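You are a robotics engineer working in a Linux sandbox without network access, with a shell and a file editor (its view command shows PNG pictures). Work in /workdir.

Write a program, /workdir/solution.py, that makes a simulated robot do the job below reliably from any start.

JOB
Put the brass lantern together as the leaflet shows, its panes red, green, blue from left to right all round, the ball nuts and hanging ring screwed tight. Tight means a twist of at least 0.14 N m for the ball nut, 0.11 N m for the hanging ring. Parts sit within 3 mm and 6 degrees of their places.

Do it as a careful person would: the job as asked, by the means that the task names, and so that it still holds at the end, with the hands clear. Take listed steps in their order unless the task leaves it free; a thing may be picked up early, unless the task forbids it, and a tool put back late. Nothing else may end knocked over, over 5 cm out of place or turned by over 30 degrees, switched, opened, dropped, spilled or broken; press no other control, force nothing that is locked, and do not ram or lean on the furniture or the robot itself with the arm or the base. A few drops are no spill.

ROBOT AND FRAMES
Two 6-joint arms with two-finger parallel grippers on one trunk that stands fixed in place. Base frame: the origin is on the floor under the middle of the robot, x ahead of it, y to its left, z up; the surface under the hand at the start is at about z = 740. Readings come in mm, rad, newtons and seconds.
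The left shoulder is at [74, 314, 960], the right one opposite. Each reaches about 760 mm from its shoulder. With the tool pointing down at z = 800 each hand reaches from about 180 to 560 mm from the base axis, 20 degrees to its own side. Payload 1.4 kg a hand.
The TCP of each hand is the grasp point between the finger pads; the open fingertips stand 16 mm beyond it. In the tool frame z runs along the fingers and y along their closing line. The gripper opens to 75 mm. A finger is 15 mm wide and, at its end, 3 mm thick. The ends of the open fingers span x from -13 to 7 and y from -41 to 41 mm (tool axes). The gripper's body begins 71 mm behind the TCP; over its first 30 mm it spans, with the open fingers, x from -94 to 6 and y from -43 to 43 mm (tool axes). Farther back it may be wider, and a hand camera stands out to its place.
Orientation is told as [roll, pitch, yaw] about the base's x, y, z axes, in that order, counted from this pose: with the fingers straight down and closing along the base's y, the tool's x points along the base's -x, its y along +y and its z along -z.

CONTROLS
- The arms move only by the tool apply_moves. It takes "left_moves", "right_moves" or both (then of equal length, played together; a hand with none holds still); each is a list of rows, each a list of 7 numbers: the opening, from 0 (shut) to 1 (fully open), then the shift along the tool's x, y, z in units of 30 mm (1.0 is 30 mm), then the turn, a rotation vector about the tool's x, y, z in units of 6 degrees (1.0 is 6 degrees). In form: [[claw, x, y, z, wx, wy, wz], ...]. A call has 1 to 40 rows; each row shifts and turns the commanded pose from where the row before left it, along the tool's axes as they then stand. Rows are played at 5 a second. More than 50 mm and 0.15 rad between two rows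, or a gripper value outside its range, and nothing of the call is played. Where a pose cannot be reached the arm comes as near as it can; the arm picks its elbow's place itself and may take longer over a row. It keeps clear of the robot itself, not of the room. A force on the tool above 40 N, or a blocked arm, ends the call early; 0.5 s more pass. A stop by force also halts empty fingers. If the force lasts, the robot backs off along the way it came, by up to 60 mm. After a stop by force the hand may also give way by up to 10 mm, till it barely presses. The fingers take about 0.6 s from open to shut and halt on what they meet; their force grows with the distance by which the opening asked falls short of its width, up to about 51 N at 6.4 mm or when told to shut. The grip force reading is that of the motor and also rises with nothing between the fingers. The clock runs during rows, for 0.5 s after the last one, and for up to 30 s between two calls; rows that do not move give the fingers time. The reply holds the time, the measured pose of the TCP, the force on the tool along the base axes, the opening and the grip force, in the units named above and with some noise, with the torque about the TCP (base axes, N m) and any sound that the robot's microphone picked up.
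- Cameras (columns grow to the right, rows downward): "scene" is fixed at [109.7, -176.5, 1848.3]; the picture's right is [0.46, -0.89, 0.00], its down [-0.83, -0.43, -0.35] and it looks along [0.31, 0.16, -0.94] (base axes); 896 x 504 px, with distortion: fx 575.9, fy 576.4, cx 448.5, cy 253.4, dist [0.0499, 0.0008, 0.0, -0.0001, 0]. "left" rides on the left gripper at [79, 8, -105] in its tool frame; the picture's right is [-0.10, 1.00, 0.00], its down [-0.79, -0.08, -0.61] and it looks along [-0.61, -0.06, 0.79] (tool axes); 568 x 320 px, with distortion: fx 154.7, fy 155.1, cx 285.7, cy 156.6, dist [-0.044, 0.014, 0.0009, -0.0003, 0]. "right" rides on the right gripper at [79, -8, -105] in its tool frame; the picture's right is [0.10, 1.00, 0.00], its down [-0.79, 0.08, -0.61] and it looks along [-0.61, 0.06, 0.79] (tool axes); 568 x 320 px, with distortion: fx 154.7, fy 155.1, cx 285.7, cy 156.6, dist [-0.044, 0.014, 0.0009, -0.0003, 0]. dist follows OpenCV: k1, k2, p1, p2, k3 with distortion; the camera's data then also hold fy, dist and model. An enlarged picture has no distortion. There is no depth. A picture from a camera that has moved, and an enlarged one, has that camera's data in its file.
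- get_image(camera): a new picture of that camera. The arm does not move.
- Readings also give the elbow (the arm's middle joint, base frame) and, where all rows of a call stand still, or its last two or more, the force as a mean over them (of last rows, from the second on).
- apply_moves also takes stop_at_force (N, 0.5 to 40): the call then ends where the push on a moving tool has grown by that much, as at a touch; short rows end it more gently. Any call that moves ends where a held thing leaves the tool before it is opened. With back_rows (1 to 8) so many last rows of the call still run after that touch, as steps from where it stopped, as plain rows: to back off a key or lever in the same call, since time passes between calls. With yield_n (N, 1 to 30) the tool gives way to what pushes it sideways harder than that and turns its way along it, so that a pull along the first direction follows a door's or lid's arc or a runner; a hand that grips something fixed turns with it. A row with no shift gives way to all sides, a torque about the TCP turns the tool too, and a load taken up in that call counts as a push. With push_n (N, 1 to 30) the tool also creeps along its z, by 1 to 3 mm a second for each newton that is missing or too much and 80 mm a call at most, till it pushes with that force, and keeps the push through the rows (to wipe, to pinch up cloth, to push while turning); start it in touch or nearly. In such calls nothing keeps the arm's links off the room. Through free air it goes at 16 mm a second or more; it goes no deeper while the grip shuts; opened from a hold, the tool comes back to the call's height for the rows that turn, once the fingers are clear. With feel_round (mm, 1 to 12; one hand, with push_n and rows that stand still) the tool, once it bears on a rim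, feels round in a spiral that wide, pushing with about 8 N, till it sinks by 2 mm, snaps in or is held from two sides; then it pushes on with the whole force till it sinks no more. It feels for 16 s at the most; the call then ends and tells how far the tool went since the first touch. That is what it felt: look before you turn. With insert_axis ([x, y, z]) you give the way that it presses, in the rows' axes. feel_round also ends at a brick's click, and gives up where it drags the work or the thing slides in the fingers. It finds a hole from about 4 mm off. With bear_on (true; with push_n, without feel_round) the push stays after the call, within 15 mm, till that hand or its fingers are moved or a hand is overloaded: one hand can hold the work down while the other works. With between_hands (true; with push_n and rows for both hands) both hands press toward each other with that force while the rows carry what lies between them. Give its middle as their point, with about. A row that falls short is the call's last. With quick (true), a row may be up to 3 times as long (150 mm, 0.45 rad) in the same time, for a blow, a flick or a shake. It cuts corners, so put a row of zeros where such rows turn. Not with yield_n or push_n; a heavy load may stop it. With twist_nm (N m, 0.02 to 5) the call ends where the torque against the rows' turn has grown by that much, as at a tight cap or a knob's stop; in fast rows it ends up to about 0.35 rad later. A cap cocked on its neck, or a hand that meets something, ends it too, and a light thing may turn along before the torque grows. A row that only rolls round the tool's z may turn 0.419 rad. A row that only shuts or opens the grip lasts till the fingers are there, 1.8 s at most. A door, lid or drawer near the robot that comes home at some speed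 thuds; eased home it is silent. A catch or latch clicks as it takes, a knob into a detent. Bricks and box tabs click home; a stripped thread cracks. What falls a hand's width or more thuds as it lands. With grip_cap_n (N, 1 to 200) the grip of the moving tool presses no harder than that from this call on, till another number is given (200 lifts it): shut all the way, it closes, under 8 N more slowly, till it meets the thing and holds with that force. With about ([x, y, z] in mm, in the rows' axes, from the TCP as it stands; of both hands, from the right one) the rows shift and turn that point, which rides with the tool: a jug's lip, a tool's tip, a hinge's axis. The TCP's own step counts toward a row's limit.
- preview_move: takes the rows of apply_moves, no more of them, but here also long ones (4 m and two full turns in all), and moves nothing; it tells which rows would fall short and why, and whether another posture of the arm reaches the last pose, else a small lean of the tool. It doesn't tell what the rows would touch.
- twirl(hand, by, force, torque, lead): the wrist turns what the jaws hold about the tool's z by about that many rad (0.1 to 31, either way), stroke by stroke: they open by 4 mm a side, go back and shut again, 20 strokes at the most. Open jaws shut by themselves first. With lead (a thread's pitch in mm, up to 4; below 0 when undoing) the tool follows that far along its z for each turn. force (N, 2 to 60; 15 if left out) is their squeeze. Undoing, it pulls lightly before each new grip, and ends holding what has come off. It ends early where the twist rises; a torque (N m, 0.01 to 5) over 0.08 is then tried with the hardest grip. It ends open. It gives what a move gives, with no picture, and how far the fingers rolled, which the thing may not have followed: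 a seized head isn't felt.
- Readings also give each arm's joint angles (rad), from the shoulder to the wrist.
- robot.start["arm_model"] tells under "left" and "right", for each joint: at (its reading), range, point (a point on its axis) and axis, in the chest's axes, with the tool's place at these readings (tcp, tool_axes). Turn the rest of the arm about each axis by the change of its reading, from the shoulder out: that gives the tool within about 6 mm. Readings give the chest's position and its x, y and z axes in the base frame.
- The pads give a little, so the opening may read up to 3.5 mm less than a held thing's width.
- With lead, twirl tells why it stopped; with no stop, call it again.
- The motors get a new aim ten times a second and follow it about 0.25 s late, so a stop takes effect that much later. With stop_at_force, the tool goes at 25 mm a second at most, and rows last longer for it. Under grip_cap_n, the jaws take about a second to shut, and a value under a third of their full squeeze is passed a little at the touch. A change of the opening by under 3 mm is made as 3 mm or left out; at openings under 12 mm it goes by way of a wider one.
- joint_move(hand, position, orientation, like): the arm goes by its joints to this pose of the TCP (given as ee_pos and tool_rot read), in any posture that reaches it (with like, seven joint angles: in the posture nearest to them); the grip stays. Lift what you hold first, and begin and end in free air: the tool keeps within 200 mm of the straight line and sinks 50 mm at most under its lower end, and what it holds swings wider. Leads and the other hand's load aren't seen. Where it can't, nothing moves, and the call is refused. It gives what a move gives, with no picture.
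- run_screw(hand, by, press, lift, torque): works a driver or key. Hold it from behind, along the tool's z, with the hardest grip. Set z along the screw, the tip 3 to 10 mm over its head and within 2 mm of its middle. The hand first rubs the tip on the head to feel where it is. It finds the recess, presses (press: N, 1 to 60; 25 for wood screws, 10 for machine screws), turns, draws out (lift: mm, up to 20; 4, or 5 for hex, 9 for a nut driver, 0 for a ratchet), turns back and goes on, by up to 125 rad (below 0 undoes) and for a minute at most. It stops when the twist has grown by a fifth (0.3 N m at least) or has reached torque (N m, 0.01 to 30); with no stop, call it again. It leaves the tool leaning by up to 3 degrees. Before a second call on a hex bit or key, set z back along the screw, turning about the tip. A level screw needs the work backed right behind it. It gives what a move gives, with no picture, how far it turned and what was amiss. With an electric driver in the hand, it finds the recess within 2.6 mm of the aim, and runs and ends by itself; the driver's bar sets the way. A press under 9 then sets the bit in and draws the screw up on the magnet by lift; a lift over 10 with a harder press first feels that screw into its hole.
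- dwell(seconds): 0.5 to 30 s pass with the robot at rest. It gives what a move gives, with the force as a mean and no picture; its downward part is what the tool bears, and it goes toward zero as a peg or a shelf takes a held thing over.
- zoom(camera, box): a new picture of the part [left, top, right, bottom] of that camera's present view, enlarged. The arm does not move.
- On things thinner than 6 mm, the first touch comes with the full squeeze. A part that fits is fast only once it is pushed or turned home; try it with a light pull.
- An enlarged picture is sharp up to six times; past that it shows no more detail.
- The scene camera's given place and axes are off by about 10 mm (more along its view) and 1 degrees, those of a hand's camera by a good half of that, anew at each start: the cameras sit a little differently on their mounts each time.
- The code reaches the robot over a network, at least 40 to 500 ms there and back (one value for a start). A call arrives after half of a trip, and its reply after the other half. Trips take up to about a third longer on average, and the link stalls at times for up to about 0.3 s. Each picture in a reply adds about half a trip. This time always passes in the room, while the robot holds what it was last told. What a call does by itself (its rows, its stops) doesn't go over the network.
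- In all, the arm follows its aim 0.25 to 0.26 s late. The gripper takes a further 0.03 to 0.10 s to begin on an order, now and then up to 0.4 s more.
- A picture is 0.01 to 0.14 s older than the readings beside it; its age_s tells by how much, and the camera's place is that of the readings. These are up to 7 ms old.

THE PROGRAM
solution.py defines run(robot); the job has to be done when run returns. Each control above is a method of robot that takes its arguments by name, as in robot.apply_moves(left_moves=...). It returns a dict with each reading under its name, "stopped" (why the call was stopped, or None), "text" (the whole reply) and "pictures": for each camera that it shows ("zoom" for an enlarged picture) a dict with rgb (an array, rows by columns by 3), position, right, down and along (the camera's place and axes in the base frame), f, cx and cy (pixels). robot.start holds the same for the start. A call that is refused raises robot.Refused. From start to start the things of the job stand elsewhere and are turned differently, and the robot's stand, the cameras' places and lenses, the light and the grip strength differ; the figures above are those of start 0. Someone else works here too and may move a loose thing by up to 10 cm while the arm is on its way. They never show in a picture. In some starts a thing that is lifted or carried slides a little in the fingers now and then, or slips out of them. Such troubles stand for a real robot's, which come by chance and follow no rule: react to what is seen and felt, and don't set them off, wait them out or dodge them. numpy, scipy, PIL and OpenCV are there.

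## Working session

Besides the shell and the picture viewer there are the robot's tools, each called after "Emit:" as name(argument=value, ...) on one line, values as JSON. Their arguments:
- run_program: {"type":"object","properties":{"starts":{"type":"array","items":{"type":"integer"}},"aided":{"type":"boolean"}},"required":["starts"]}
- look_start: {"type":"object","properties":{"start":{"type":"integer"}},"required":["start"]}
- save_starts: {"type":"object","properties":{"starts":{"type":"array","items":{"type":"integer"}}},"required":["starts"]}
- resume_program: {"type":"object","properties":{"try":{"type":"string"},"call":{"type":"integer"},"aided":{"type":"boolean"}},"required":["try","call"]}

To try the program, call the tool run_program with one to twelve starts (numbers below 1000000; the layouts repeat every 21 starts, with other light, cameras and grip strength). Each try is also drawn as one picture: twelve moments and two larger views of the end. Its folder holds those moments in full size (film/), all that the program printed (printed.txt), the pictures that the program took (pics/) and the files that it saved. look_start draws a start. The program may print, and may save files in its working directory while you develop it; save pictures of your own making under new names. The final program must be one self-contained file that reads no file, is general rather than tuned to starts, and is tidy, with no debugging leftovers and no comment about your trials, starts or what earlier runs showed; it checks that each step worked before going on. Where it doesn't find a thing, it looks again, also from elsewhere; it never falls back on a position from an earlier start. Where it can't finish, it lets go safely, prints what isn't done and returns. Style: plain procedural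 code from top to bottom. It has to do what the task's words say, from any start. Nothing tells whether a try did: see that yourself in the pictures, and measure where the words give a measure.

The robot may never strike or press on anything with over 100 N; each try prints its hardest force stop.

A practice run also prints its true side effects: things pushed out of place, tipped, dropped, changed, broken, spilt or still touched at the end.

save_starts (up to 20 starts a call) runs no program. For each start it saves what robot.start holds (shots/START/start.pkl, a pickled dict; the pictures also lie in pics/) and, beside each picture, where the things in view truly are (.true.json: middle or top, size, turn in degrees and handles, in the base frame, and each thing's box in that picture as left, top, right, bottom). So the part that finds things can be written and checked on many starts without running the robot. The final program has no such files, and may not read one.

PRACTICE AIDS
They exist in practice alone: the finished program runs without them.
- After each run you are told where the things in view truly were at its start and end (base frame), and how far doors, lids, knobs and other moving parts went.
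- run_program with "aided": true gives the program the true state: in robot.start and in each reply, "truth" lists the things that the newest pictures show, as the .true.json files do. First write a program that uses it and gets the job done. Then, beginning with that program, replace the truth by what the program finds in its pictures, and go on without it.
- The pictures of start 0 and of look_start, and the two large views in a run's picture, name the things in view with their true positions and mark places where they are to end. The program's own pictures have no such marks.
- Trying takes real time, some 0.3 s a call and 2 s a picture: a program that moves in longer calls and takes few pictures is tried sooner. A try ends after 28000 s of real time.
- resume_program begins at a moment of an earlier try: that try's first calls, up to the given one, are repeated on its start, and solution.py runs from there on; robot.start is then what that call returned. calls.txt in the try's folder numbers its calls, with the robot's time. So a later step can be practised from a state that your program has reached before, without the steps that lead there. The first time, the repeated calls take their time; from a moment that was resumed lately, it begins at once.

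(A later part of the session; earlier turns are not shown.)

```bash
cd /workdir/dev; wc -l src/*.py; cat src/10_geometry.py src/20_models.py src/30_arm.py
```

```text
   92 src/10_geometry.py
  142 src/20_models.py
  159 src/30_arm.py
  133 src/40_plan.py
  293 src/50_vision.py
  303 src/60_find.py
  352 src/70_grip.py
  207 src/80_build.py
  130 src/90_main.py
 1811 total
"""Puts the brass lantern together.

The hand cameras fit models of the parts to their pictures. Views of the frame first calibrate both
arms. The frame is then pulled within reach and each part is picked, measured in the fingers,
steered over its place, set in and checked. Lengths are in mm, angles in rad, poses are 4 x 4 matrices.
"""
import cv2
import numpy as np
from numpy.linalg import inv, norm
from scipy.optimize import least_squares
from scipy.spatial.transform import Rotation

X, Y, Z = np.eye(3)
PI = np.pi
DEG = PI / 180
SIDE = {'left': 1, 'right': -1}
TABLE = 740.0
BOARD = 8.0

job = {}
arms = {}


# ---------------------------------------------------------------- geometry

def at(position):
    """Pose(s) that only shift."""
    position = np.asarray(position, float)
    pose = np.tile(np.eye(4), position.shape[:-1] + (1, 1))
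    pose[..., :3, 3] = position
    return pose


def shift(x=0.0, y=0.0, z=0.0):
    return at(np.stack(np.broadcast_arrays(x, y, z), -1))


def spin(axis, angle=1.0):
    """Pose(s) that only turn, by the rotation vector axis * angle."""
    vector = np.asarray(angle, float)[..., None] * axis
    size = norm(vector, axis=-1)[..., None, None] + 1e-12
    cross = np.cross(np.eye(3), vector[..., None, :]) / size
    pose = at(np.zeros_like(vector))
    pose[..., :3, :3] += np.sin(size) * cross + (1 - np.cos(size)) * cross @ cross
    return pose


def twist(six):
    """Pose(s) from a shift and a rotation vector."""
    return at(six[..., :3]) @ spin(six[..., 3:])


def untwist(pose):
    turn = Rotation.from_matrix(pose[..., :3, :3].reshape(-1, 3, 3)).as_rotvec()
    return np.concatenate([pose[..., :3, 3], turn.reshape(pose.shape[:-2] + (3,))], -1)


def apply(pose, points):
    """Points (n x 3) as placed by each of the poses."""
    return np.asarray(points, float) @ np.swapaxes(pose[..., :3, :3], -1, -2) + pose[..., None, :3, 3]


def unit(vector):
    return vector / (norm(vector, axis=-1, keepdims=True) + 1e-12)


def combos(*choices):
    """Every combination of the choices, as one flat array for each."""
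    return [axis.ravel() for axis in np.meshgrid(*choices, indexing='ij')]


def around(count):
    return np.arange(count) * 2 * PI / count


def between(start, end, shares):
    """Poses on the straight way from start to end."""
    step = untwist(inv(start) @ end)
    return start[..., None, :, :] @ twist(step[..., None, :] * np.asarray(shares)[:, None])


def tilt_of(pose):
    return np.arccos(np.clip(pose[..., 2, 2], -1, 1))


def heading_of(vector):
    return np.arctan2(vector[..., 1], vector[..., 0])


DOWN = spin(Y, PI)


# ---------------------------------------------------------------- models of the parts and the gripper

def solid(points, faces):
    """A closed surface: its triangles, and its edges with the normals of the two faces at each."""
    points = np.asarray(points, float)
    _, first, same = np.unique(points.round(4) + 0.0, axis=0, return_index=True, return_inverse=True)
    faces = first[same.ravel()][faces]
    normals = np.cross(points[faces[:, 1]] - points[faces[:, 0]], points[faces[:, 2]] - points[faces[:, 0]])
    real = norm(normals, axis=1) > 1e-9
    faces, normals = faces[real], unit(normals[real])
    owner, edges = {}, []
    for index, face in enumerate(faces):
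        for a, b in zip(face, np.roll(face, -1)):
            other = owner.get((b, a))
            if other is not None and normals[index] @ normals[other] < 0.99999:
                edges.append((a, b, index, other))
            owner[a, b] = index
    edges = np.array(edges)
    pairs = normals[edges[:, 2:]]
    return {'faces': points[faces], 'edges': points[edges[:, :2]], 'normals': pairs,
            'sharp': (pairs[:, 0] * pairs[:, 1]).sum(1) < np.cos(0.56)}


def bands(rings, count):
    """Triangles that join rings of points."""
    ring, index = combos(np.arange(rings - 1), np.arange(count))
    a, b = ring * count + index, ring * count + (index + 1) % count
    return np.vstack([np.c_[a, b, b + count], np.c_[a, b + count, a + count]])


def lathe(profile, sides):
    """Turns a profile of (radius, height) points about z."""
    points = [(r * np.cos(a), r * np.sin(a), z) for r, z in profile for a in around(sides)]
    return solid(points, bands(len(profile), sides))


def loft(rings, cap=((0, 1, 2), (0, 2, 3))):
    """Joins rings of points from the bottom up, and closes both ends with the cap's triangles."""
    count, cap = len(rings[0]), np.array(cap)
    faces = [bands(len(rings), count), cap[:, ::-1], cap + count * (len(rings) - 1)]
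    return solid(np.concatenate(rings), np.vstack(faces))


def rectangle(x0, x1, y0, y1, z):
    return [(x0, y0, z), (x1, y0, z), (x1, y1, z), (x0, y1, z)]


def moved(model, pose):
    return {'faces': apply(pose, model['faces']), 'edges': apply(pose, model['edges']),
            'normals': model['normals'] @ pose[:3, :3].T, 'sharp': model['sharp']}


def joined(*models):
    return {key: np.concatenate([model[key] for model in models]) for key in models[0]}


def block(x, y, low, high, place=np.eye(4), radius=0.0):
    """An obstacle: a box of half widths x and y whose upright edges are rounded."""
    return np.r_[inv(place @ shift(z=(low + high) / 2)).ravel(), x, y, (high - low) / 2, radius]


def drum(radius, low, high, place=np.eye(4)):
    return block(radius, radius, low, high, place, radius)


FLOOR, POST_TOP, STUD_TOP, STUD_CIRCLE, SLOT = 28.0, 140.0, 157.0, 63.5, 55.0
CORNERS = spin(Z, around(6))
SIDES = spin(Z, around(6) + PI / 6)
STUDS = CORNERS[::2] @ shift(STUD_CIRCLE)
LOOP = shift(z=32.7) @ spin(X, PI / 2)
THREADED = [(0, 8), (3, 8), (3, 0), (10.9, 0), (10.9, 13)]
STUD = lathe([(0, POST_TOP), (3, POST_TOP), (3, STUD_TOP - 1), (2, STUD_TOP), (0, STUD_TOP)], 12)
HOLE = lathe([(0, 7.9), (3.8, 7.9), (3.8, 8.05), (0, 8.05)], 6)
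MARKS = {kind: joined(*[moved(mark, pose) for pose in STUDS]) for kind, mark in (('frame', STUD), ('crown', HOLE))}


def frame_model():
    base = lathe([(0, 0), (80, 0), (80, 3), (70.3, 12.7), (70.3, 20.5), (76, 27.5), (76, FLOOR), (0, FLOOR)], 6)
    seat = lathe([(23.5, FLOOR), (26, FLOOR), (26, 34), (23.5, 34), (23.5, FLOOR)], 24)
    jaw = apply(SIDES[0], [(61.1, -21.15, 0), (58, -21.15, 0), (58, -26.8, 0),
                           (52, -26.8, 0), (52, -21.15, 0), (49, -21.15, 0)])
    section = np.vstack([[70.55, 0, 0], jaw, [56.6, 0, 0], jaw[::-1] * (1, -1, 1)])
    half = np.array([(0, 1, 3), (1, 2, 3), (0, 3, 4), (0, 4, 7), (4, 5, 6), (4, 6, 7)])
    post = loft([section + FLOOR * Z, section + POST_TOP * Z], np.vstack([half, (14 - half[:, ::-1]) % 14]))
    return joined(base, seat, *[moved(post, pose) for pose in CORNERS], MARKS['frame'])


def pane_model():
    rims = [(26, 0, 2.5), (22.3, 3.7, 2.5), (22.3, 3.7, 1.5), (0, 55, 1.5)]
    rims = [(w, edge, -y) for w, edge, y in rims[::-1]] + rims
    rings = [[(-w, y, edge), (-w, y, 110 - edge), (w, y, 110 - edge), (w, y, edge)] for w, edge, y in rims]
    return solid(np.concatenate(rings), bands(len(rings), 4))


def dome_model():
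    roof = lathe([(0, 0), (42, 0), (42, 8), (50.5, 8), (43, 41), (12.9, 69), (0, 69)], 6)
    return joined(roof, lathe([(0, 69), (11, 69), (11, 86), (3, 86), (3, 95), (0, 95)], 12))


def ring_model():
    tube = [(16.3 + 2.8 * np.cos(a), 2.8 * np.sin(a)) for a in np.r_[around(12), 0]]
    return joined(lathe(THREADED + [(7, 13), (7, 16.7), (0, 16.7)], 20), moved(lathe(tube, 12), LOOP))


MODELS = {
    'frame': frame_model(),
    'cup': lathe([(0, 0), (22.5, 0), (22.5, 24), (19.7, 24), (19.7, 3), (0, 3)], 24),
    'candle': lathe([(0, 0), (17.9, 0), (17.9, 61.5), (16, 63.5), (0, 63.5)], 24),
    'pane': pane_model(),
    'crown': joined(lathe([(44.1, 0), (77, 0), (77, 8), (44.1, 8), (44.1, 0)], 6), MARKS['crown']),
    'dome': dome_model(),
    'nut': lathe(THREADED + [(7.7, 14.6), (5.7, 16.3), (7.1, 19.1), (7.5, 21.7), (6.9, 24.5), (5.2, 26.8), (2.7, 28.3), (0, 29)], 20),
    'ring': ring_model(),
}
ROUND = ('cup', 'candle', 'nut')
GLASS = loft([rectangle(-22.3, 22.3, -1, 1, z) for z in (22, 50, 78, 106.3)])
HEIGHT = {kind: model['faces'][..., 2].max() for kind, model in MODELS.items()}
SIZE = {kind: norm(model['faces'] - Z * HEIGHT[kind] / 2, axis=2).max() for kind, model in MODELS.items()}
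BLOCKS = {
    'frame': [drum(80, 0, FLOOR)] + [drum(3.5, POST_TOP, STUD_TOP, pose) for pose in STUDS]
    + [block(6.1, 6.5, FLOOR, POST_TOP, pose @ shift(SLOT, y)) for pose in SIDES for y in (-27.6, 27.6)],
    'cup': [drum(23, 0, 24)],
    'candle': [drum(18, 0, 64), drum(2, 64, 72)],
    'pane': [block(26, 2.5, 0, 110)],
    'crown': [block(14.3, 36, 0, 8, pose @ shift(52.4)) for pose in SIDES],
    'dome': [drum(50, 0, 45), drum(36, 45, 57), drum(23, 57, 68), drum(11, 68, 95)],
    'nut': [drum(11, 0, 14), drum(8, 14, 29.5)],
    'ring': [drum(11, 0, 15), drum(19.5, -3, 3, LOOP)],
}

# A finger from its root to its tip: z, its extent toward -x, and its thickness.
FINGER = np.array([(-66, -98, 24), (-53, -98, 24), (-45, -71, 21), (-37, -55, 18), (-28, -46, 15), (-20, -38, 12),
                   (-12, -31, 9), (-5, -25, 6.5), (2, -18, 5), (9, -12, 4), (16, -6, 3)], float)
FINGER_BLIND = loft([rectangle(x - 1.5, 9.5, -0.5, thick + 1.5, z + 1.5) for z, x, thick in FINGER[[0, 1, 3, 7, 10]]])
BODY_BLIND = loft([rectangle(-95, 10, -45, 45, z) for z in (-200, -66)])
FINGER_POINTS = np.array([(x, y, z) for z, reach, thick in FINGER
                          for x in np.linspace(reach, 7.5, int(3 - reach / 14)) for y in (0, thick)])
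BODY_BALLS = np.array([(x, y, -81, 13) for x in (-78, -53, -28, -3) for y in (-32, -11, 11, 32)]
                      + [(-44, 0, -110, 34), (-44, 0, -140, 34), (-44, 0, -166, 40), (85, 0, -118, 21)]
                      + [(x, 0, -121, 9) for x in (5, 25, 45, 65)], float)


# ---------------------------------------------------------------- the arms

LOWEST = np.array([-2.5, -0.4, 0.7, -1.46, 0.3, -1.98])
HIGHEST = np.array([2.9, 1.98, 2.9, 1.47, 2.85, 1.98])
STIFFNESS = np.array([80, 80, 80, 10, 10, 10]) * 1000.0
FOREARM = np.hypot(245, 60)


def shoulder(hand):
    return shift(60, 300 * SIDE[hand], 960)


def links(hand, q):
    """Poses of the forearm, the wrist and the tool of the ideal arm at joint angles q."""
    side, q = SIDE[hand], np.moveaxis(q, -1, 0)
    upper = shoulder(hand) @ spin(Z, -side * q[0]) @ shift(20) @ spin(Y, q[1])
    forearm = upper @ shift(z=264) @ spin(Y, q[2] - PI / 2)
    wrist = forearm @ shift(245, 0, 60) @ spin(Y, q[3] - PI / 2)
    tool = wrist @ shift(z=-74) @ spin(X, side * (q[4] - PI / 2)) @ spin(Z, side * q[5]) @ shift(-44, 0, -166.3) @ DOWN
    return forearm, wrist, tool


def ideal_joints(hand, tool):
    """Joint angles of the ideal arm for tool poses. Out of reach, the elbow comes out beyond its end."""
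    side = SIDE[hand]
    centre = (inv(shoulder(hand)) @ tool @ shift(-44, 0, -166.3))[..., :3, 3]
    heading = heading_of(centre)
    local = spin(Z, -heading) @ tool
    pitch = np.arctan2(-local[..., 0, 2], -local[..., 2, 2])
    lean = np.arcsin(np.clip(local[..., 1, 2], -1, 1))
    out = np.hypot(centre[..., 0], centre[..., 1]) - 20 + 74 * np.sin(pitch)
    up = centre[..., 2] + 74 * np.cos(pitch)
    bend = np.arccos(np.clip((out ** 2 + up ** 2 - 264 ** 2 - FOREARM ** 2) / (2 * 264 * FOREARM), -1, 1))
    lift = np.arctan2(out, up) - np.arctan2(FOREARM * np.sin(bend), 264 + FOREARM * np.cos(bend))
    elbow = bend + np.arctan2(60, 245)
    roll = heading_of((spin(X, -lean) @ spin(Y, -pitch) @ local @ DOWN)[..., :3, 0])
    return np.stack([-side * heading, lift, elbow, pitch + PI - lift - elbow, PI / 2 + side * lean, side * roll], -1)


def stand(hand, errors):
    """How far the arm's foot is off. The errors are six each for the joints, the foot and the camera."""
    return shoulder(hand) @ twist(errors[6:12]) @ inv(shoulder(hand))


def true_links(hand, q, errors=None):
    errors = arms[hand]['errors'] if errors is None else errors
    return stand(hand, errors) @ np.array(links(hand, q + errors[:6]))


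def joints_for(hand, tool):
    """The joint readings at which the tool truly has this pose."""
    errors = arms[hand]['errors']
    return ideal_joints(hand, inv(stand(hand, errors)) @ tool) - errors[:6]


def leeway(q):
    """How far the joints are from their ends."""
    return np.minimum(q - LOWEST, HIGHEST - q).min(-1)


def lead(hand, q, force):
    """How far the command has to lie beyond the joint angles q for the tool to push with this force."""
    places = links(hand, q + 0.001 * np.eye(7, 6))[2][:, :3, 3]
    return (places[:6] - places[6]) / 0.001 @ force / STIFFNESS


def read_pose(hand):
    roll, pitch, yaw = job['readings'][hand + '_tool_rot']
    return at(job['readings'][hand + '_ee_pos']) @ spin(Z, yaw) @ spin(Y, pitch) @ spin(X, roll) @ DOWN


def read_joints(hand):
    return ideal_joints(hand, read_pose(hand))


def tool_pose(hand):
    return true_links(hand, read_joints(hand))[2]


def goal_pose(hand):
    return true_links(hand, arms[hand]['goal'])[2]


def gap(hand):
    return job['readings'][hand + '_grip_width']


def call(control, **arguments):
    reply = getattr(job['robot'], control)(**arguments)
    if 'left_ee_pos' in reply:
        job['readings'] = reply
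    return reply


def restart(hand):
    """After a call that moved the command by itself: takes the arm's place as its command."""
    arms[hand].update(goal=read_joints(hand), trim=np.zeros(6), aim=read_pose(hand))


def take_up_slack(hand):
    """Makes the next moves count from where the arm is, whatever sag and friction hold it off its goal."""
    arm, q = arms[hand], read_joints(hand)
    arm.update(goal=q, trim=np.clip(arm['trim'] + arm['goal'] - q, -0.12, 0.12))


def play(hand, goals, **options):
    """Plays one row for each set of joint angles. Tells whether all were played in full."""
    arm = arms[hand]
    for first in range(0, len(goals), 40):
        batch = np.array(goals[first:first + 40])
        aims = links(hand, batch + arm['trim'])[2]
        steps = untwist(inv(np.concatenate([[arm['aim']], aims[:-1]])) @ aims) / np.repeat([30, 6 * DEG], 3)
        rows = [[arm['opening'] / 75, *step] for step in steps.round(6).tolist()]
        reply = call('apply_moves', **{hand + '_moves': rows}, **options)
        arm.update(goal=batch[-1], aim=aims[-1])
        if reply['stopped'] or 'short' in reply['text']:
            restart(hand)
            return False
    return True


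def paced(hand, path, pace):
    """Rows along a fine path of joint angles, eased at both ends; a pace of 1 is full speed."""
    tools = links(hand, path)[2]
    steps = untwist(inv(tools[:-1]) @ tools[1:])
    effort = np.max([norm(steps[:, :3], axis=1) / 45, norm(steps[:, 3:], axis=1) / 0.135,
                     abs(np.diff(path, axis=0)).max(1) / 0.2], 0)
    length = np.r_[0, np.cumsum(effort)]
    count = int(length[-1] / pace) + (3 if length[-1] > pace / 2 else 1)
    speeds = np.minimum(np.minimum(np.arange(count) + 1, count - np.arange(count)) / 2, 1)
    marks = np.cumsum(speeds) / speeds.sum() * length[-1]
    return list(np.stack([np.interp(marks, length, joint) for joint in path.T], 1))


def glide(hand, *poses, pace=0.3, **options):
    """Moves the tool along straight lines through the poses."""
    goals, start = [], goal_pose(hand)
    for pose in poses:
        path = joints_for(hand, between(start, pose, np.linspace(0, 1, 30)))
        if leeway(path).min() < -0.1:
            return False
        goals, start = goals + paced(hand, path, pace), pose
    return play(hand, goals, **options)


def settle(hand, pose, tolerance=0.9):
    """Corrects the command until the readings have the tool at the pose."""
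    for _ in range(3):
        if norm(tool_pose(hand)[:3, 3] - pose[:3, 3]) < tolerance:
            break
        take_up_slack(hand)
        glide(hand, pose)


def set_fingers(hand, opening, **options):
    arms[hand]['opening'] = float(np.clip(opening, 0, 75))
    play(hand, [arms[hand]['goal']], **options)
```

```bash
cd /workdir/dev; cat src/40_plan.py src/50_vision.py
```

```text
# ---------------------------------------------------------------- keeping clear

def other(hand):
    return 'left' if hand == 'right' else 'right'


def placed(blocks, pose):
    blocks = np.array(blocks)
    blocks[:, :16] = (blocks[:, :16].reshape(-1, 4, 4) @ inv(pose)).reshape(-1, 16)
    return list(blocks)


def parts_of(kind, colour=None):
    return [part for part in job['parts'] if part['kind'] == kind and colour in (None, part['colour'])]


def pose_of(part):
    """Parts that are built in ride with the frame."""
    return job['frame']['pose'] @ part['seat'] if 'seat' in part else part['pose']


def obstacles(hand, ignore=(), other_arm=True):
    """The robot's trunk and other arm, the room, and all parts that are known and not in this hand."""
    blocks = [block(300, 520, 0, 872, shift(-128)), block(200, 200, 0, 1400, shift(-150)),
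              drum(105, -900, 40, shoulder(hand)), drum(105, -900, 290, shoulder(other(hand)))] + job['room']
    if other_arm:
        forearm, wrist, tool = true_links(other(hand), arms[other(hand)]['goal'])
        blocks += [block(185, 55, -20, 115, forearm @ shift(120)), drum(55, -120, 50, wrist),
                   block(65, 70, -200, -35, tool @ shift(-44)), block(40, 55, -35, 30, tool @ shift(-20)),
                   block(55, 30, -145, -90, tool @ shift(55))]
    for part in job['parts']:
        if not any(part is skipped for skipped in (*ignore, arms[hand]['part'])):
            blocks += placed(BLOCKS[part['kind']], pose_of(part))
    return np.array(blocks)


def distance_to(blocks, points):
    """Distance from each point to the nearest block."""
    flat = points.reshape(-1, 3).astype(np.float32)
    low, high = flat.min(0), flat.max(0)
    nearest = np.full(len(flat), 200, np.float32)
    for row in blocks.astype(np.float32):
        pose, half, radius = row[:16].reshape(4, 4), row[16:19], row[19]
        span = abs(pose[:3, :3]) @ (high - low) / 2
        if (abs(pose[:3, :3] @ (low + high) / 2 + pose[:3, 3]) - span - half).max() > 90:
            continue
        x, y, z = abs(pose[:3, :3] @ flat.T + pose[:3, 3:]) - (half - (radius, radius, 0))[:, None].astype(np.float32)
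        flank = np.hypot(np.maximum(x, 0), np.maximum(y, 0)) + np.minimum(np.maximum(x, y), 0) - radius
        outside = np.hypot(np.maximum(flank, 0), np.maximum(z, 0))
        nearest = np.minimum(nearest, outside + np.minimum(np.maximum(flank, z), 0))
    return nearest.reshape(points.shape[:-1])


def clearance(hand, q, blocks, opening, load=None, ground=TABLE):
    """Least distance from the arm at joint angles q to the blocks and the ground. Fingertips may brush the ground."""
    forearm, wrist, tool = true_links(hand, q)
    fingers = FINGER_POINTS + Y * opening / 2
    hand_points = np.vstack([fingers, fingers * (1, -1, 1)] + ([] if load is None else [load]) + [BODY_BALLS[:, :3]])
    points = np.concatenate([apply(tool, hand_points), apply(wrist, [(0, 0, 0), (0, 0, -40)]),
                             apply(forearm, [(x, 0, 55) for x in (0, 60, 120, 180)])], -2)
    radii = np.r_[np.zeros(len(hand_points) - len(BODY_BALLS)), BODY_BALLS[:, 3], [40] * 6]
    heights = points[..., 2] - ground + np.where(radii > 0, -5, 5)
    return (np.minimum(distance_to(blocks, points), heights) - radii).min(-1)


def load_points(hand):
    """Points of the held part, in the tool's axes."""
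    part = arms[hand]['part']
    if part is None:
        return None
    corners = np.unique(MODELS[part['kind']]['faces'].reshape(-1, 3).round(1), axis=0)
    return apply(inv(part['grip']), corners[::len(corners) // 50 + 1])


def penalties(hand, routes, opening, blocks, margin=3.0, wanted=12.0, ground=TABLE, load=None):
    """What each route (a row of tool poses) costs for being near a joint's end or an obstacle; inf if it can't be."""
    q = joints_for(hand, routes)
    room = leeway(q).min(1)
    costs = np.full(len(routes), np.inf)
    possible = np.flatnonzero((room > 0) & (abs(np.diff(q, axis=1)).max((1, 2), initial=0) < 1.6))
    for first in range(0, len(possible), 100):
        batch = possible[first:first + 100]
        clear = clearance(hand, q[batch], blocks, opening, load, ground).min(1)
        tight = np.clip(wanted - clear, 0, None) / (wanted - margin) + np.interp(room[batch], (0, 0.04, 0.15), (1.5, 0.45, 0))
        costs[batch] = np.where(clear < margin, np.inf, tight)
    return costs


def plan(hand, end):
    """Corners of a clear path in joint space from the arm's goal to the end, or None."""
    arm, blocks, load = arms[hand], obstacles(hand), load_points(hand)
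    ends = np.array([arm['goal'], end])
    places = true_links(hand, ends)[2][:, :3, 3]
    spare = clearance(hand, ends, blocks, gap(hand), load)

    def is_clear(a, b):
        path = np.linspace(a, b, int(abs(b - a) @ (22, 20, 16, 12, 10, 7)) + 3)
        away = norm(true_links(hand, path)[2][:, None, :3, 3] - places, axis=2)
        needed = np.minimum((np.minimum(spare, 25) - 3 + 0.1 * away).min(1), 22)
        return (clearance(hand, path, blocks, gap(hand), load) > needed).all()

    if is_clear(*ends):
        return list(ends)
    random = np.random.default_rng(0)
    stops = ends[0] + random.uniform(-0.1, 1.1, (600, 1)) * (ends[1] - ends[0])
    stops += random.normal(size=(600, 6)) * random.uniform(0.1, 0.7, (600, 1))
    stops = stops[leeway(stops) > 0]
    stops = stops[clearance(hand, stops, blocks, gap(hand), load) > 30]
    stops = stops[np.argsort(norm(stops[:, None] - ends, axis=2).sum(1))][:120]
    reached = [], []
    for stop in stops:
        sides = [is_clear(tip, stop) for tip in ends]
        if all(sides):
            return [ends[0], stop, ends[1]]
        if any(sides):
            reached[sides.index(True)].append(stop)
    pairs = sorted(((a, b) for a in reached[0] for b in reached[1]), key=lambda pair: norm(pair[0] - pair[1]))
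    return next(([ends[0], a, b, ends[1]] for a, b in pairs[:120] if is_clear(a, b)), None)


def travel(hand, pose):
    """Brings the tool to the pose along a clear path. Tells whether it got there."""
    arm, end = arms[hand], joints_for(hand, pose)
    corners = plan(hand, end)
    if corners is None:
        return False
    pace = 0.9 if arm['part'] is None else 0.6
    goals = [q for a, b in zip(corners, corners[1:]) for q in paced(hand, np.linspace(a, b, 40), pace)]
    if arm['part'] is None and abs(arm['trim']).max() < 0.02:
        arm['trim'] = np.zeros(6)
    return play(hand, goals)


# ---------------------------------------------------------------- pictures

def camera_pose(hand, q, errors=None):
    errors = arms[hand]['errors'] if errors is None else errors
    return true_links(hand, q, errors)[2] @ arms[hand]['mount'] @ twist(errors[12:])


def lens_of(picture):
    return np.array([[picture['f'], 0, picture['cx']], [0, picture.get('fy') or picture['f'], picture['cy']], [0, 0, 1]])


def project(lens, local):
    return local[..., :2] / np.maximum(local[..., 2:], 1e-3) * np.diag(lens)[:2] + lens[:2, 2]


def tints_of(rgb):
    """Log ratios of red to green and of green to blue."""
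    logs = np.log(cv2.GaussianBlur(rgb.astype(np.float32), (0, 0), 1.0) + 6)
    return logs[..., :2] - logs[..., 1:]


def above(values, level):
    return np.clip((values - level) / 0.16 + 0.5, 0, 1)


def make_view(hand, picture):
    """A picture made ready for fitting: its edge features, colour masks and what the grippers hide."""
    logs = np.log(cv2.GaussianBlur(picture['rgb'].astype(np.float32), (0, 0), 0.7) + 25)
    tints = tints_of(picture['rgb']) - arms[hand]['wood']
    red, yellow = tints[..., 0], tints[..., 1]
    masks = {'brass': above(yellow, 0.2) * above(red, -0.15) * above(yellow - 0.6 * red, 0),
             'pink': above(red, 0.12) * above(-yellow, 0.26),
             'red': above(red - 0.3 * yellow, 0.12) * above(0.5 * red - yellow, -0.08) * above(yellow, -0.36),
             'green': above(0.5 * yellow - red, 0.16) * above(yellow, -0.3) * above(-red, 0.1),
             'blue': above(0.7 * red - yellow, 0.32) * above(-red, -0.12)}
    blinds = []
    for owner in SIDE:
        tool, half = tool_pose(owner), gap(owner) / 2
        finger = FINGER_BLIND['faces'] + Y * half
        faces = np.concatenate([finger, finger[:, ::-1] * (1, -1, 1), BODY_BLIND['faces']])
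        blinds.append(apply(tool, faces))
    q = read_joints(hand)
    view = {'hand': hand, 'q': q, 'camera': camera_pose(hand, q), 'lens': lens_of(picture), 'tints': tints,
            'features': 2 * logs - logs.mean(2, keepdims=True), 'blinds': np.concatenate(blinds)}
    seen = 1 - cover(view, view['blinds'])
    view['masks'] = {name: ((mask - 0.5) * seen).astype(np.float32) for name, mask in masks.items()}
    return view


def cover(view, faces):
    """Mask of the pixels that the faces cover."""
    mask = np.zeros(view['tints'].shape[:2], np.uint8)
    local = apply(inv(view['camera']), faces)
    for corners in project(view['lens'], local[local[..., 2].min(1) > 10]):
        cv2.fillConvexPoly(mask, corners.round().astype(np.int32), 1)
    return mask


def snap(hand, target, radius):
    """An enlarged view that holds a ball of this radius round the target."""
    whole = arms[hand]['picture']
    size = np.array(whole['rgb'].shape[1::-1], float)
    local = apply(inv(camera_pose(hand, read_joints(hand))), [target])
    middle = cv2.projectPoints(local, np.zeros(3), np.zeros(3), lens_of(whole), np.array(whole['dist'], float))[0].ravel()
    half = size * np.clip(whole['f'] * radius * norm(local) / local[0, 2] ** 2 / size[1], 1 / 12, 0.49)
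    middle = np.clip(middle, half, size - half)
    reply = call('zoom', camera=hand, box=np.r_[middle - half, middle + half].tolist())
    return make_view(hand, reply['pictures']['zoom'])


def pointing(direction):
    """Turn(s) that take z into the direction."""
    return spin(unit(np.cross(Z, direction)), np.arccos(np.clip(direction[..., 2], -1, 1)))


def take_viewpoint(hand, target, distance, side, spread=0.35, unlike=(), margin=20.0, ignore=(), keep_off=(), face=None):
    """Moves the camera to about that distance and side of the target, with the fingers out of the way.

    It shuns the postures that it is to be unlike, and views that graze the face with that normal.
    """
    random, count = job['random'], 2500
    sides = unit(unit(np.asarray(side, float)) + random.normal(size=(count, 3)) * spread)
    distances = distance * random.uniform(0.9, 1.35, count)
    rays = unit(np.c_[random.uniform(-0.38, -0.24, count), random.uniform(-0.4, 0.4, count), np.ones(count)])
    eyes = target + sides * distances[:, None]
    tools = at(eyes) @ pointing(-sides) @ spin(Z, random.uniform(-PI, PI, count)) @ inv(pointing(rays))
    tools = tools @ at(-arms[hand]['mount'][:3, 3])
    q = joints_for(hand, tools)
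    costs = norm(sides - unit(np.asarray(side, float)), axis=1) * 0.5 / spread + 2 * distances / distance
    costs += 0.4 * abs(q - arms[hand]['goal']).max(1)
    if len(unlike):
        costs -= 3 * norm((q[:, None] - unlike) * (1, 1, 1, 1, 1, 0.6), axis=2).min(1)
    if face is not None:
        costs += 12 * np.clip(0.75 - abs(sides @ face), 0, None)
    sight = target + sides[:, None] * np.linspace(25, 0.7 * distance, 7)[:, None]
    costs += np.clip(15 - distance_to(obstacles(hand, ignore), sight).min(1), 0, 25) / 10
    blocks = np.array([*obstacles(hand), *keep_off])
    crowded = distance_to(blocks, apply(tools, [(0, 0, 0), (85, 0, -118), (-44, 0, -110)])).min(1) < margin + 20
    best = np.argsort(costs + 100 * (leeway(q) < 0) + 10 * crowded)[:300]
    tools, q = tools[best], q[best]
    costs = costs[best] + penalties(hand, tools[:, None], gap(hand), blocks, margin, margin + 10, load=load_points(hand))
    for _ in range(4):
        if costs.min() < np.inf and travel(hand, tools[costs.argmin()]):
            return True
        costs += 3 * (norm(q - q[costs.argmin()], axis=1) < 0.5)
    return False


# ---------------------------------------------------------------- fitting models to pictures

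def hidden(points, faces):
    """Which points lie behind one of the faces; both are given in the camera's axes."""
    volume = (faces[:, 0] * np.cross(faces[:, 1], faces[:, 2])).sum(1)
    facing = (volume < -1e-6) & (faces[..., 2].max(1) > 0)
    faces, volume = faces[facing], volume[facing, None]
    points = (points - 0.6 * unit(points)).astype(np.float32)
    a, b, c = (points @ (np.cross(faces[:, k - 1], faces[:, k]) / volume).T.astype(np.float32) for k in range(3))
    return ((np.minimum(np.minimum(a, b), c) > 0) & (a + b + c > 1)).any(1)


def outline(model, pose, spacing, creases=True):
    """Points along the edges that the model shows at this pose in the camera's axes, and their directions."""
    facing = (model['normals'] * (inv(pose)[:3, 3] - model['edges'][:, :1])).sum(2) > 0
    edges = apply(pose, model['edges'][(facing[:, 0] != facing[:, 1]) | (model['sharp'] & facing.all(1) & creases)])
    spans = edges[:, 1] - edges[:, 0]
    marks = np.r_[0, np.cumsum(norm(np.cross(spans, unit(edges[:, 0])), axis=1) + 1e-9)]
    spots = np.arange(spacing / 2, marks[-1], spacing)
    index = np.searchsorted(marks, spots, 'right') - 1
    shares = (spots - marks[index]) / np.diff(marks)[index]
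    return edges[index, 0] + spans[index] * shares[:, None], spans[index]


def sample(image, pixels):
    pixels = pixels.astype(np.float32)
    return cv2.remap(image, pixels[..., 0], pixels[..., 1], cv2.INTER_LINEAR)


def probes(view, part, pose, inset):
    """Points of the part's body, points just inside its silhouette and points just outside, in its own axes."""
    model, local = GLASS if part['kind'] == 'pane' else MODELS[part['kind']], inv(view['camera']) @ pose
    points, spans = outline(model, local, SIZE[part['kind']] / 9, creases=False)
    steps = inset * unit(np.cross(points, spans))
    faces = apply(local, model['faces'])
    left, right = hidden(9 * (points + steps), faces), hidden(9 * (points - steps), faces)
    steps *= np.where(left, 1, -1)[:, None]
    beyond = 2.2 if part['kind'] == 'pane' else 1
    inner, outer = (apply(inv(local), (points + share * steps)[left != right]) for share in (1, -beyond))
    middles = model['faces'].mean(1)
    areas = np.cumsum(norm(np.cross(*np.diff(model['faces'], axis=1).swapaxes(0, 1)), axis=1))
    return middles[np.searchsorted(areas, np.linspace(0.02, 0.98, 16) * areas[-1])], inner, outer


def mask_mean(view, part, poses, points):
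    pixels = project(view['lens'], apply(inv(view['camera']) @ poses, points))
    return sample(view['masks'][part['colour']], pixels).mean(-1) if len(points) else np.zeros(len(poses))


def contrast(view, part, poses, points):
    """How well the part's silhouette at each of the poses matches its colour in the picture, up to 1."""
    body, inner, outer = (mask_mean(view, part, poses, each) for each in points)
    return 0.4 * body + 0.7 * inner - 0.9 * outer


def scan(view, part, middle, reach, rests, step=4.0):
    """Tries the resting poses all over a disc of the table; gives the likely poses, the best first."""
    x, y = combos(*[np.arange(-reach, reach + 1, step)] * 2)
    places = at(np.c_[x + middle[0], y + middle[1], 0 * x][np.hypot(x, y) <= reach])
    found, scores = [np.zeros((0, 4, 4))], [[]]
    for rest in rests:
        points = probes(view, part, shift(middle[0], middle[1]) @ rest, 2.5)
        poses = places[mask_mean(view, part, places, apply(rest, points[0])) > 0.15] @ rest
        if len(poses):
            score = contrast(view, part, poses, points)
            best = np.argsort(-score)[:40]
            found.append(poses[best])
            scores.append(score[best])
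    return np.concatenate(found)[np.argsort(-np.concatenate(scores))]


def climb(views, part, pose, spread, rounds=7):
    """Improves the silhouette's match by ever finer random steps about the part's middle."""
    middle, score = shift(z=HEIGHT[part['kind']] / 2), 0.0
    for stage in range(rounds):
        if stage % 3 == 0:
            points = [probes(view, part, pose, 2.5 - 0.2 * stage) for view in views]
        steps = job['random'].normal(size=(200, 6)) * spread * 0.7 ** stage
        steps[0] = 0
        pivot = at((pose @ middle)[:3, 3])
        poses = pivot @ twist(steps) @ inv(pivot) @ pose
        scores = np.mean([contrast(view, part, poses, each) for view, each in zip(views, points)], 0)
        pose, score = pivot @ twist(steps[np.argsort(-scores)[:8]].mean(0)) @ inv(pivot) @ pose, scores.max()
    return pose, score


def edge_samples(view, camera, model, pose, faces, width):
    """Visible points on the model's edges, how a push moves them across, and the picture's edges near them."""
    lens, local = view['lens'], inv(camera) @ pose
    points, spans = outline(model, local, 5 * norm(local[:3, 3]) / lens[0, 0])
    pixels = project(lens, points)
    keep = (pixels > 4).all(1) & (pixels < np.array(view['tints'].shape[1::-1]) - 5).all(1) & (points[:, 2] > 20)
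    keep[keep] = ~hidden(points[keep], faces)
    points, pixels = points[keep], pixels[keep]
    if not keep.any():
        return np.zeros((0, 3)), np.zeros((0, 3)), np.zeros((0, 1)), np.zeros((0, 1))
    planes = np.cross(points, spans[keep])
    planes /= norm(planes[:, :2], axis=1, keepdims=True) + 1e-9
    across, steps = planes[:, None, :2], np.arange(-width - 2, width + 3)[:, None]
    profile = np.mean([sample(view['features'], pixels[:, None] + across * steps + along * across[..., ::-1] * (1, -1))
                       for along in (-1.5, 0, 1.5)], 0)
    slope = norm(profile[:, 2:] - profile[:, :-2], axis=2)
    before, here, after = slope[:, :-2], slope[:, 1:-1], slope[:, 2:]
    peaks = (here > before) & (here >= after) & (here > 0.05)
    offsets = steps[2:-2, 0] + peaks * 0.5 * (before - after) / np.minimum(before - 2 * here + after, -1e-6)
    pushes = planes * lens[0, 0] / points[:, 2:] @ camera[:3, :3].T
    return apply(camera, points), pushes, offsets, peaks * here ** 2 / (here ** 2 + 0.04)


def shift_to_edges(view, model, pose, reach):
    """The shift across the line of sight, up to reach, that lays most of the model's edges on the picture's."""
    camera = view['camera']
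    width = int(1.5 * reach * view['lens'][0, 0] / norm((pose - camera)[:3, 3])) + 3
    faces = apply(inv(camera), np.concatenate([apply(pose, model['faces']), view['blinds']]))
    _, pushes, _, weights = edge_samples(view, camera, model, pose, faces, width)
    if len(pushes) < 10:
        return np.zeros(3)
    x, y = combos(*[np.linspace(-reach, reach, 41)] * 2)
    shifts = np.c_[x, y] @ camera[:3, :2].T
    columns = np.clip((pushes @ shifts.T).round().astype(int) + width, 0, 2 * width)
    votes = np.take_along_axis(cv2.GaussianBlur(weights, (9, 1), 1.5), columns, 1).sum(0)
    return shifts[(votes * (1 - 0.1 * (np.hypot(x, y) / reach) ** 2)).argmax()]


def body(model, pose, pivot, slack, turn):
    """Something to fit: it may shift by about slack and turn by about turn, in the axes of the pivot."""
    return {'model': model, 'pose': pose, 'pivot': pivot, 'sigma': np.r_[slack * np.ones(3), turn * np.ones(3)]}


def fit(views, bodies, blurs=(3, 2, 1.4, 1), shakes=None):
    """Lays the bodies' edges on those in all views. Moves the bodies, and notes how well each is borne out."""
    shakes = shakes or [0.5] * len(views)
    nodes = bodies + [body(None, view['camera'], view['camera'], shake, shake * 0.2 * DEG) for view, shake in zip(views, shakes)]
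    prior = np.concatenate([node['sigma'] for node in nodes]) ** -2.0
    state = np.zeros((len(nodes), 6))
    for blur in blurs:
        poses = [node['pivot'] @ twist(six) @ inv(node['pivot']) @ node['pose'] for node, six in zip(nodes, state)]
        solids = np.concatenate([apply(pose, each['model']['faces']) for each, pose in zip(bodies, poses)])
        terms = []
        for eye, view in enumerate(views, len(bodies)):
            faces = np.concatenate([apply(inv(poses[eye]), solids), apply(inv(view['camera']), view['blinds'])])
            for index, each in enumerate(bodies):
                points, pushes, offsets, weights = edge_samples(view, poses[eye], each['model'], poses[index], faces, int(3 * blur) + 2)
                slopes = np.zeros((len(points), len(nodes), 6))
                for node, sign in ((index, 1), (eye, -1)):
                    pivot = nodes[node]['pivot'] @ at(state[node, :3])
                    local = sign * pushes @ pivot[:3, :3]
                    slopes[:, node] = np.c_[local, np.cross(apply(inv(pivot), points), local)]
                terms.append((index, slopes.reshape(len(points), state.size), offsets, weights))
        step = np.zeros(state.size)
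        for _ in range(6):
            normal, pull, support = np.diag(prior), -prior * (state.ravel() + step), [[] for _ in bodies]
            for index, slopes, offsets, weights in terms:
                misses = offsets - (slopes @ step)[:, None]
                shares = weights * np.exp(-0.5 * (misses / blur) ** 2)
                shares /= shares.sum(1, keepdims=True) + 0.25
                normal += slopes.T @ (slopes * shares.sum(1, keepdims=True)) / (2 * blur ** 2)
                pull += slopes.T @ (shares * misses).sum(1) / (2 * blur ** 2)
                support[index].append(shares.sum(1))
            step += np.linalg.solve(normal, pull)
        state += step.reshape(-1, 6)
    for each, six, values in zip(bodies, state, support):
        each['pose'] = each['pivot'] @ twist(six) @ inv(each['pivot']) @ each['pose']
        each['score'] = sum(map(sum, values)) / (sum(map(len, values)) + 10)
        each['scores'] = [sum(value) / (len(value) + 10) for value in values]


def loose_body(kind, pose, slack=4.0, turn=5 * DEG):
    turns = turn * np.array([1, 1, 0.001 if kind in ROUND else 1])
    return body(MODELS[kind], pose, pose @ shift(z=HEIGHT[kind] / 2), slack, turns)


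def with_holes_right(views, kind, pose):
    """Of the two turns that a hexagon allows, the one in which the studs or their holes show in the pictures."""
    marks, support = MARKS[kind], []
    for turned in (pose, pose @ CORNERS[1]):
        values = []
        for view in views:
            faces = apply(inv(view['camera']), np.concatenate([apply(turned, MODELS[kind]['faces']), view['blinds']]))
            _, _, offsets, weights = edge_samples(view, view['camera'], marks, turned, faces, 4)
            values.extend((weights * (abs(offsets) < 2.5)).max(1))
        support.append(sum(values) / (len(values) + 5))
    return pose @ CORNERS[int(support[1] > support[0])]
```

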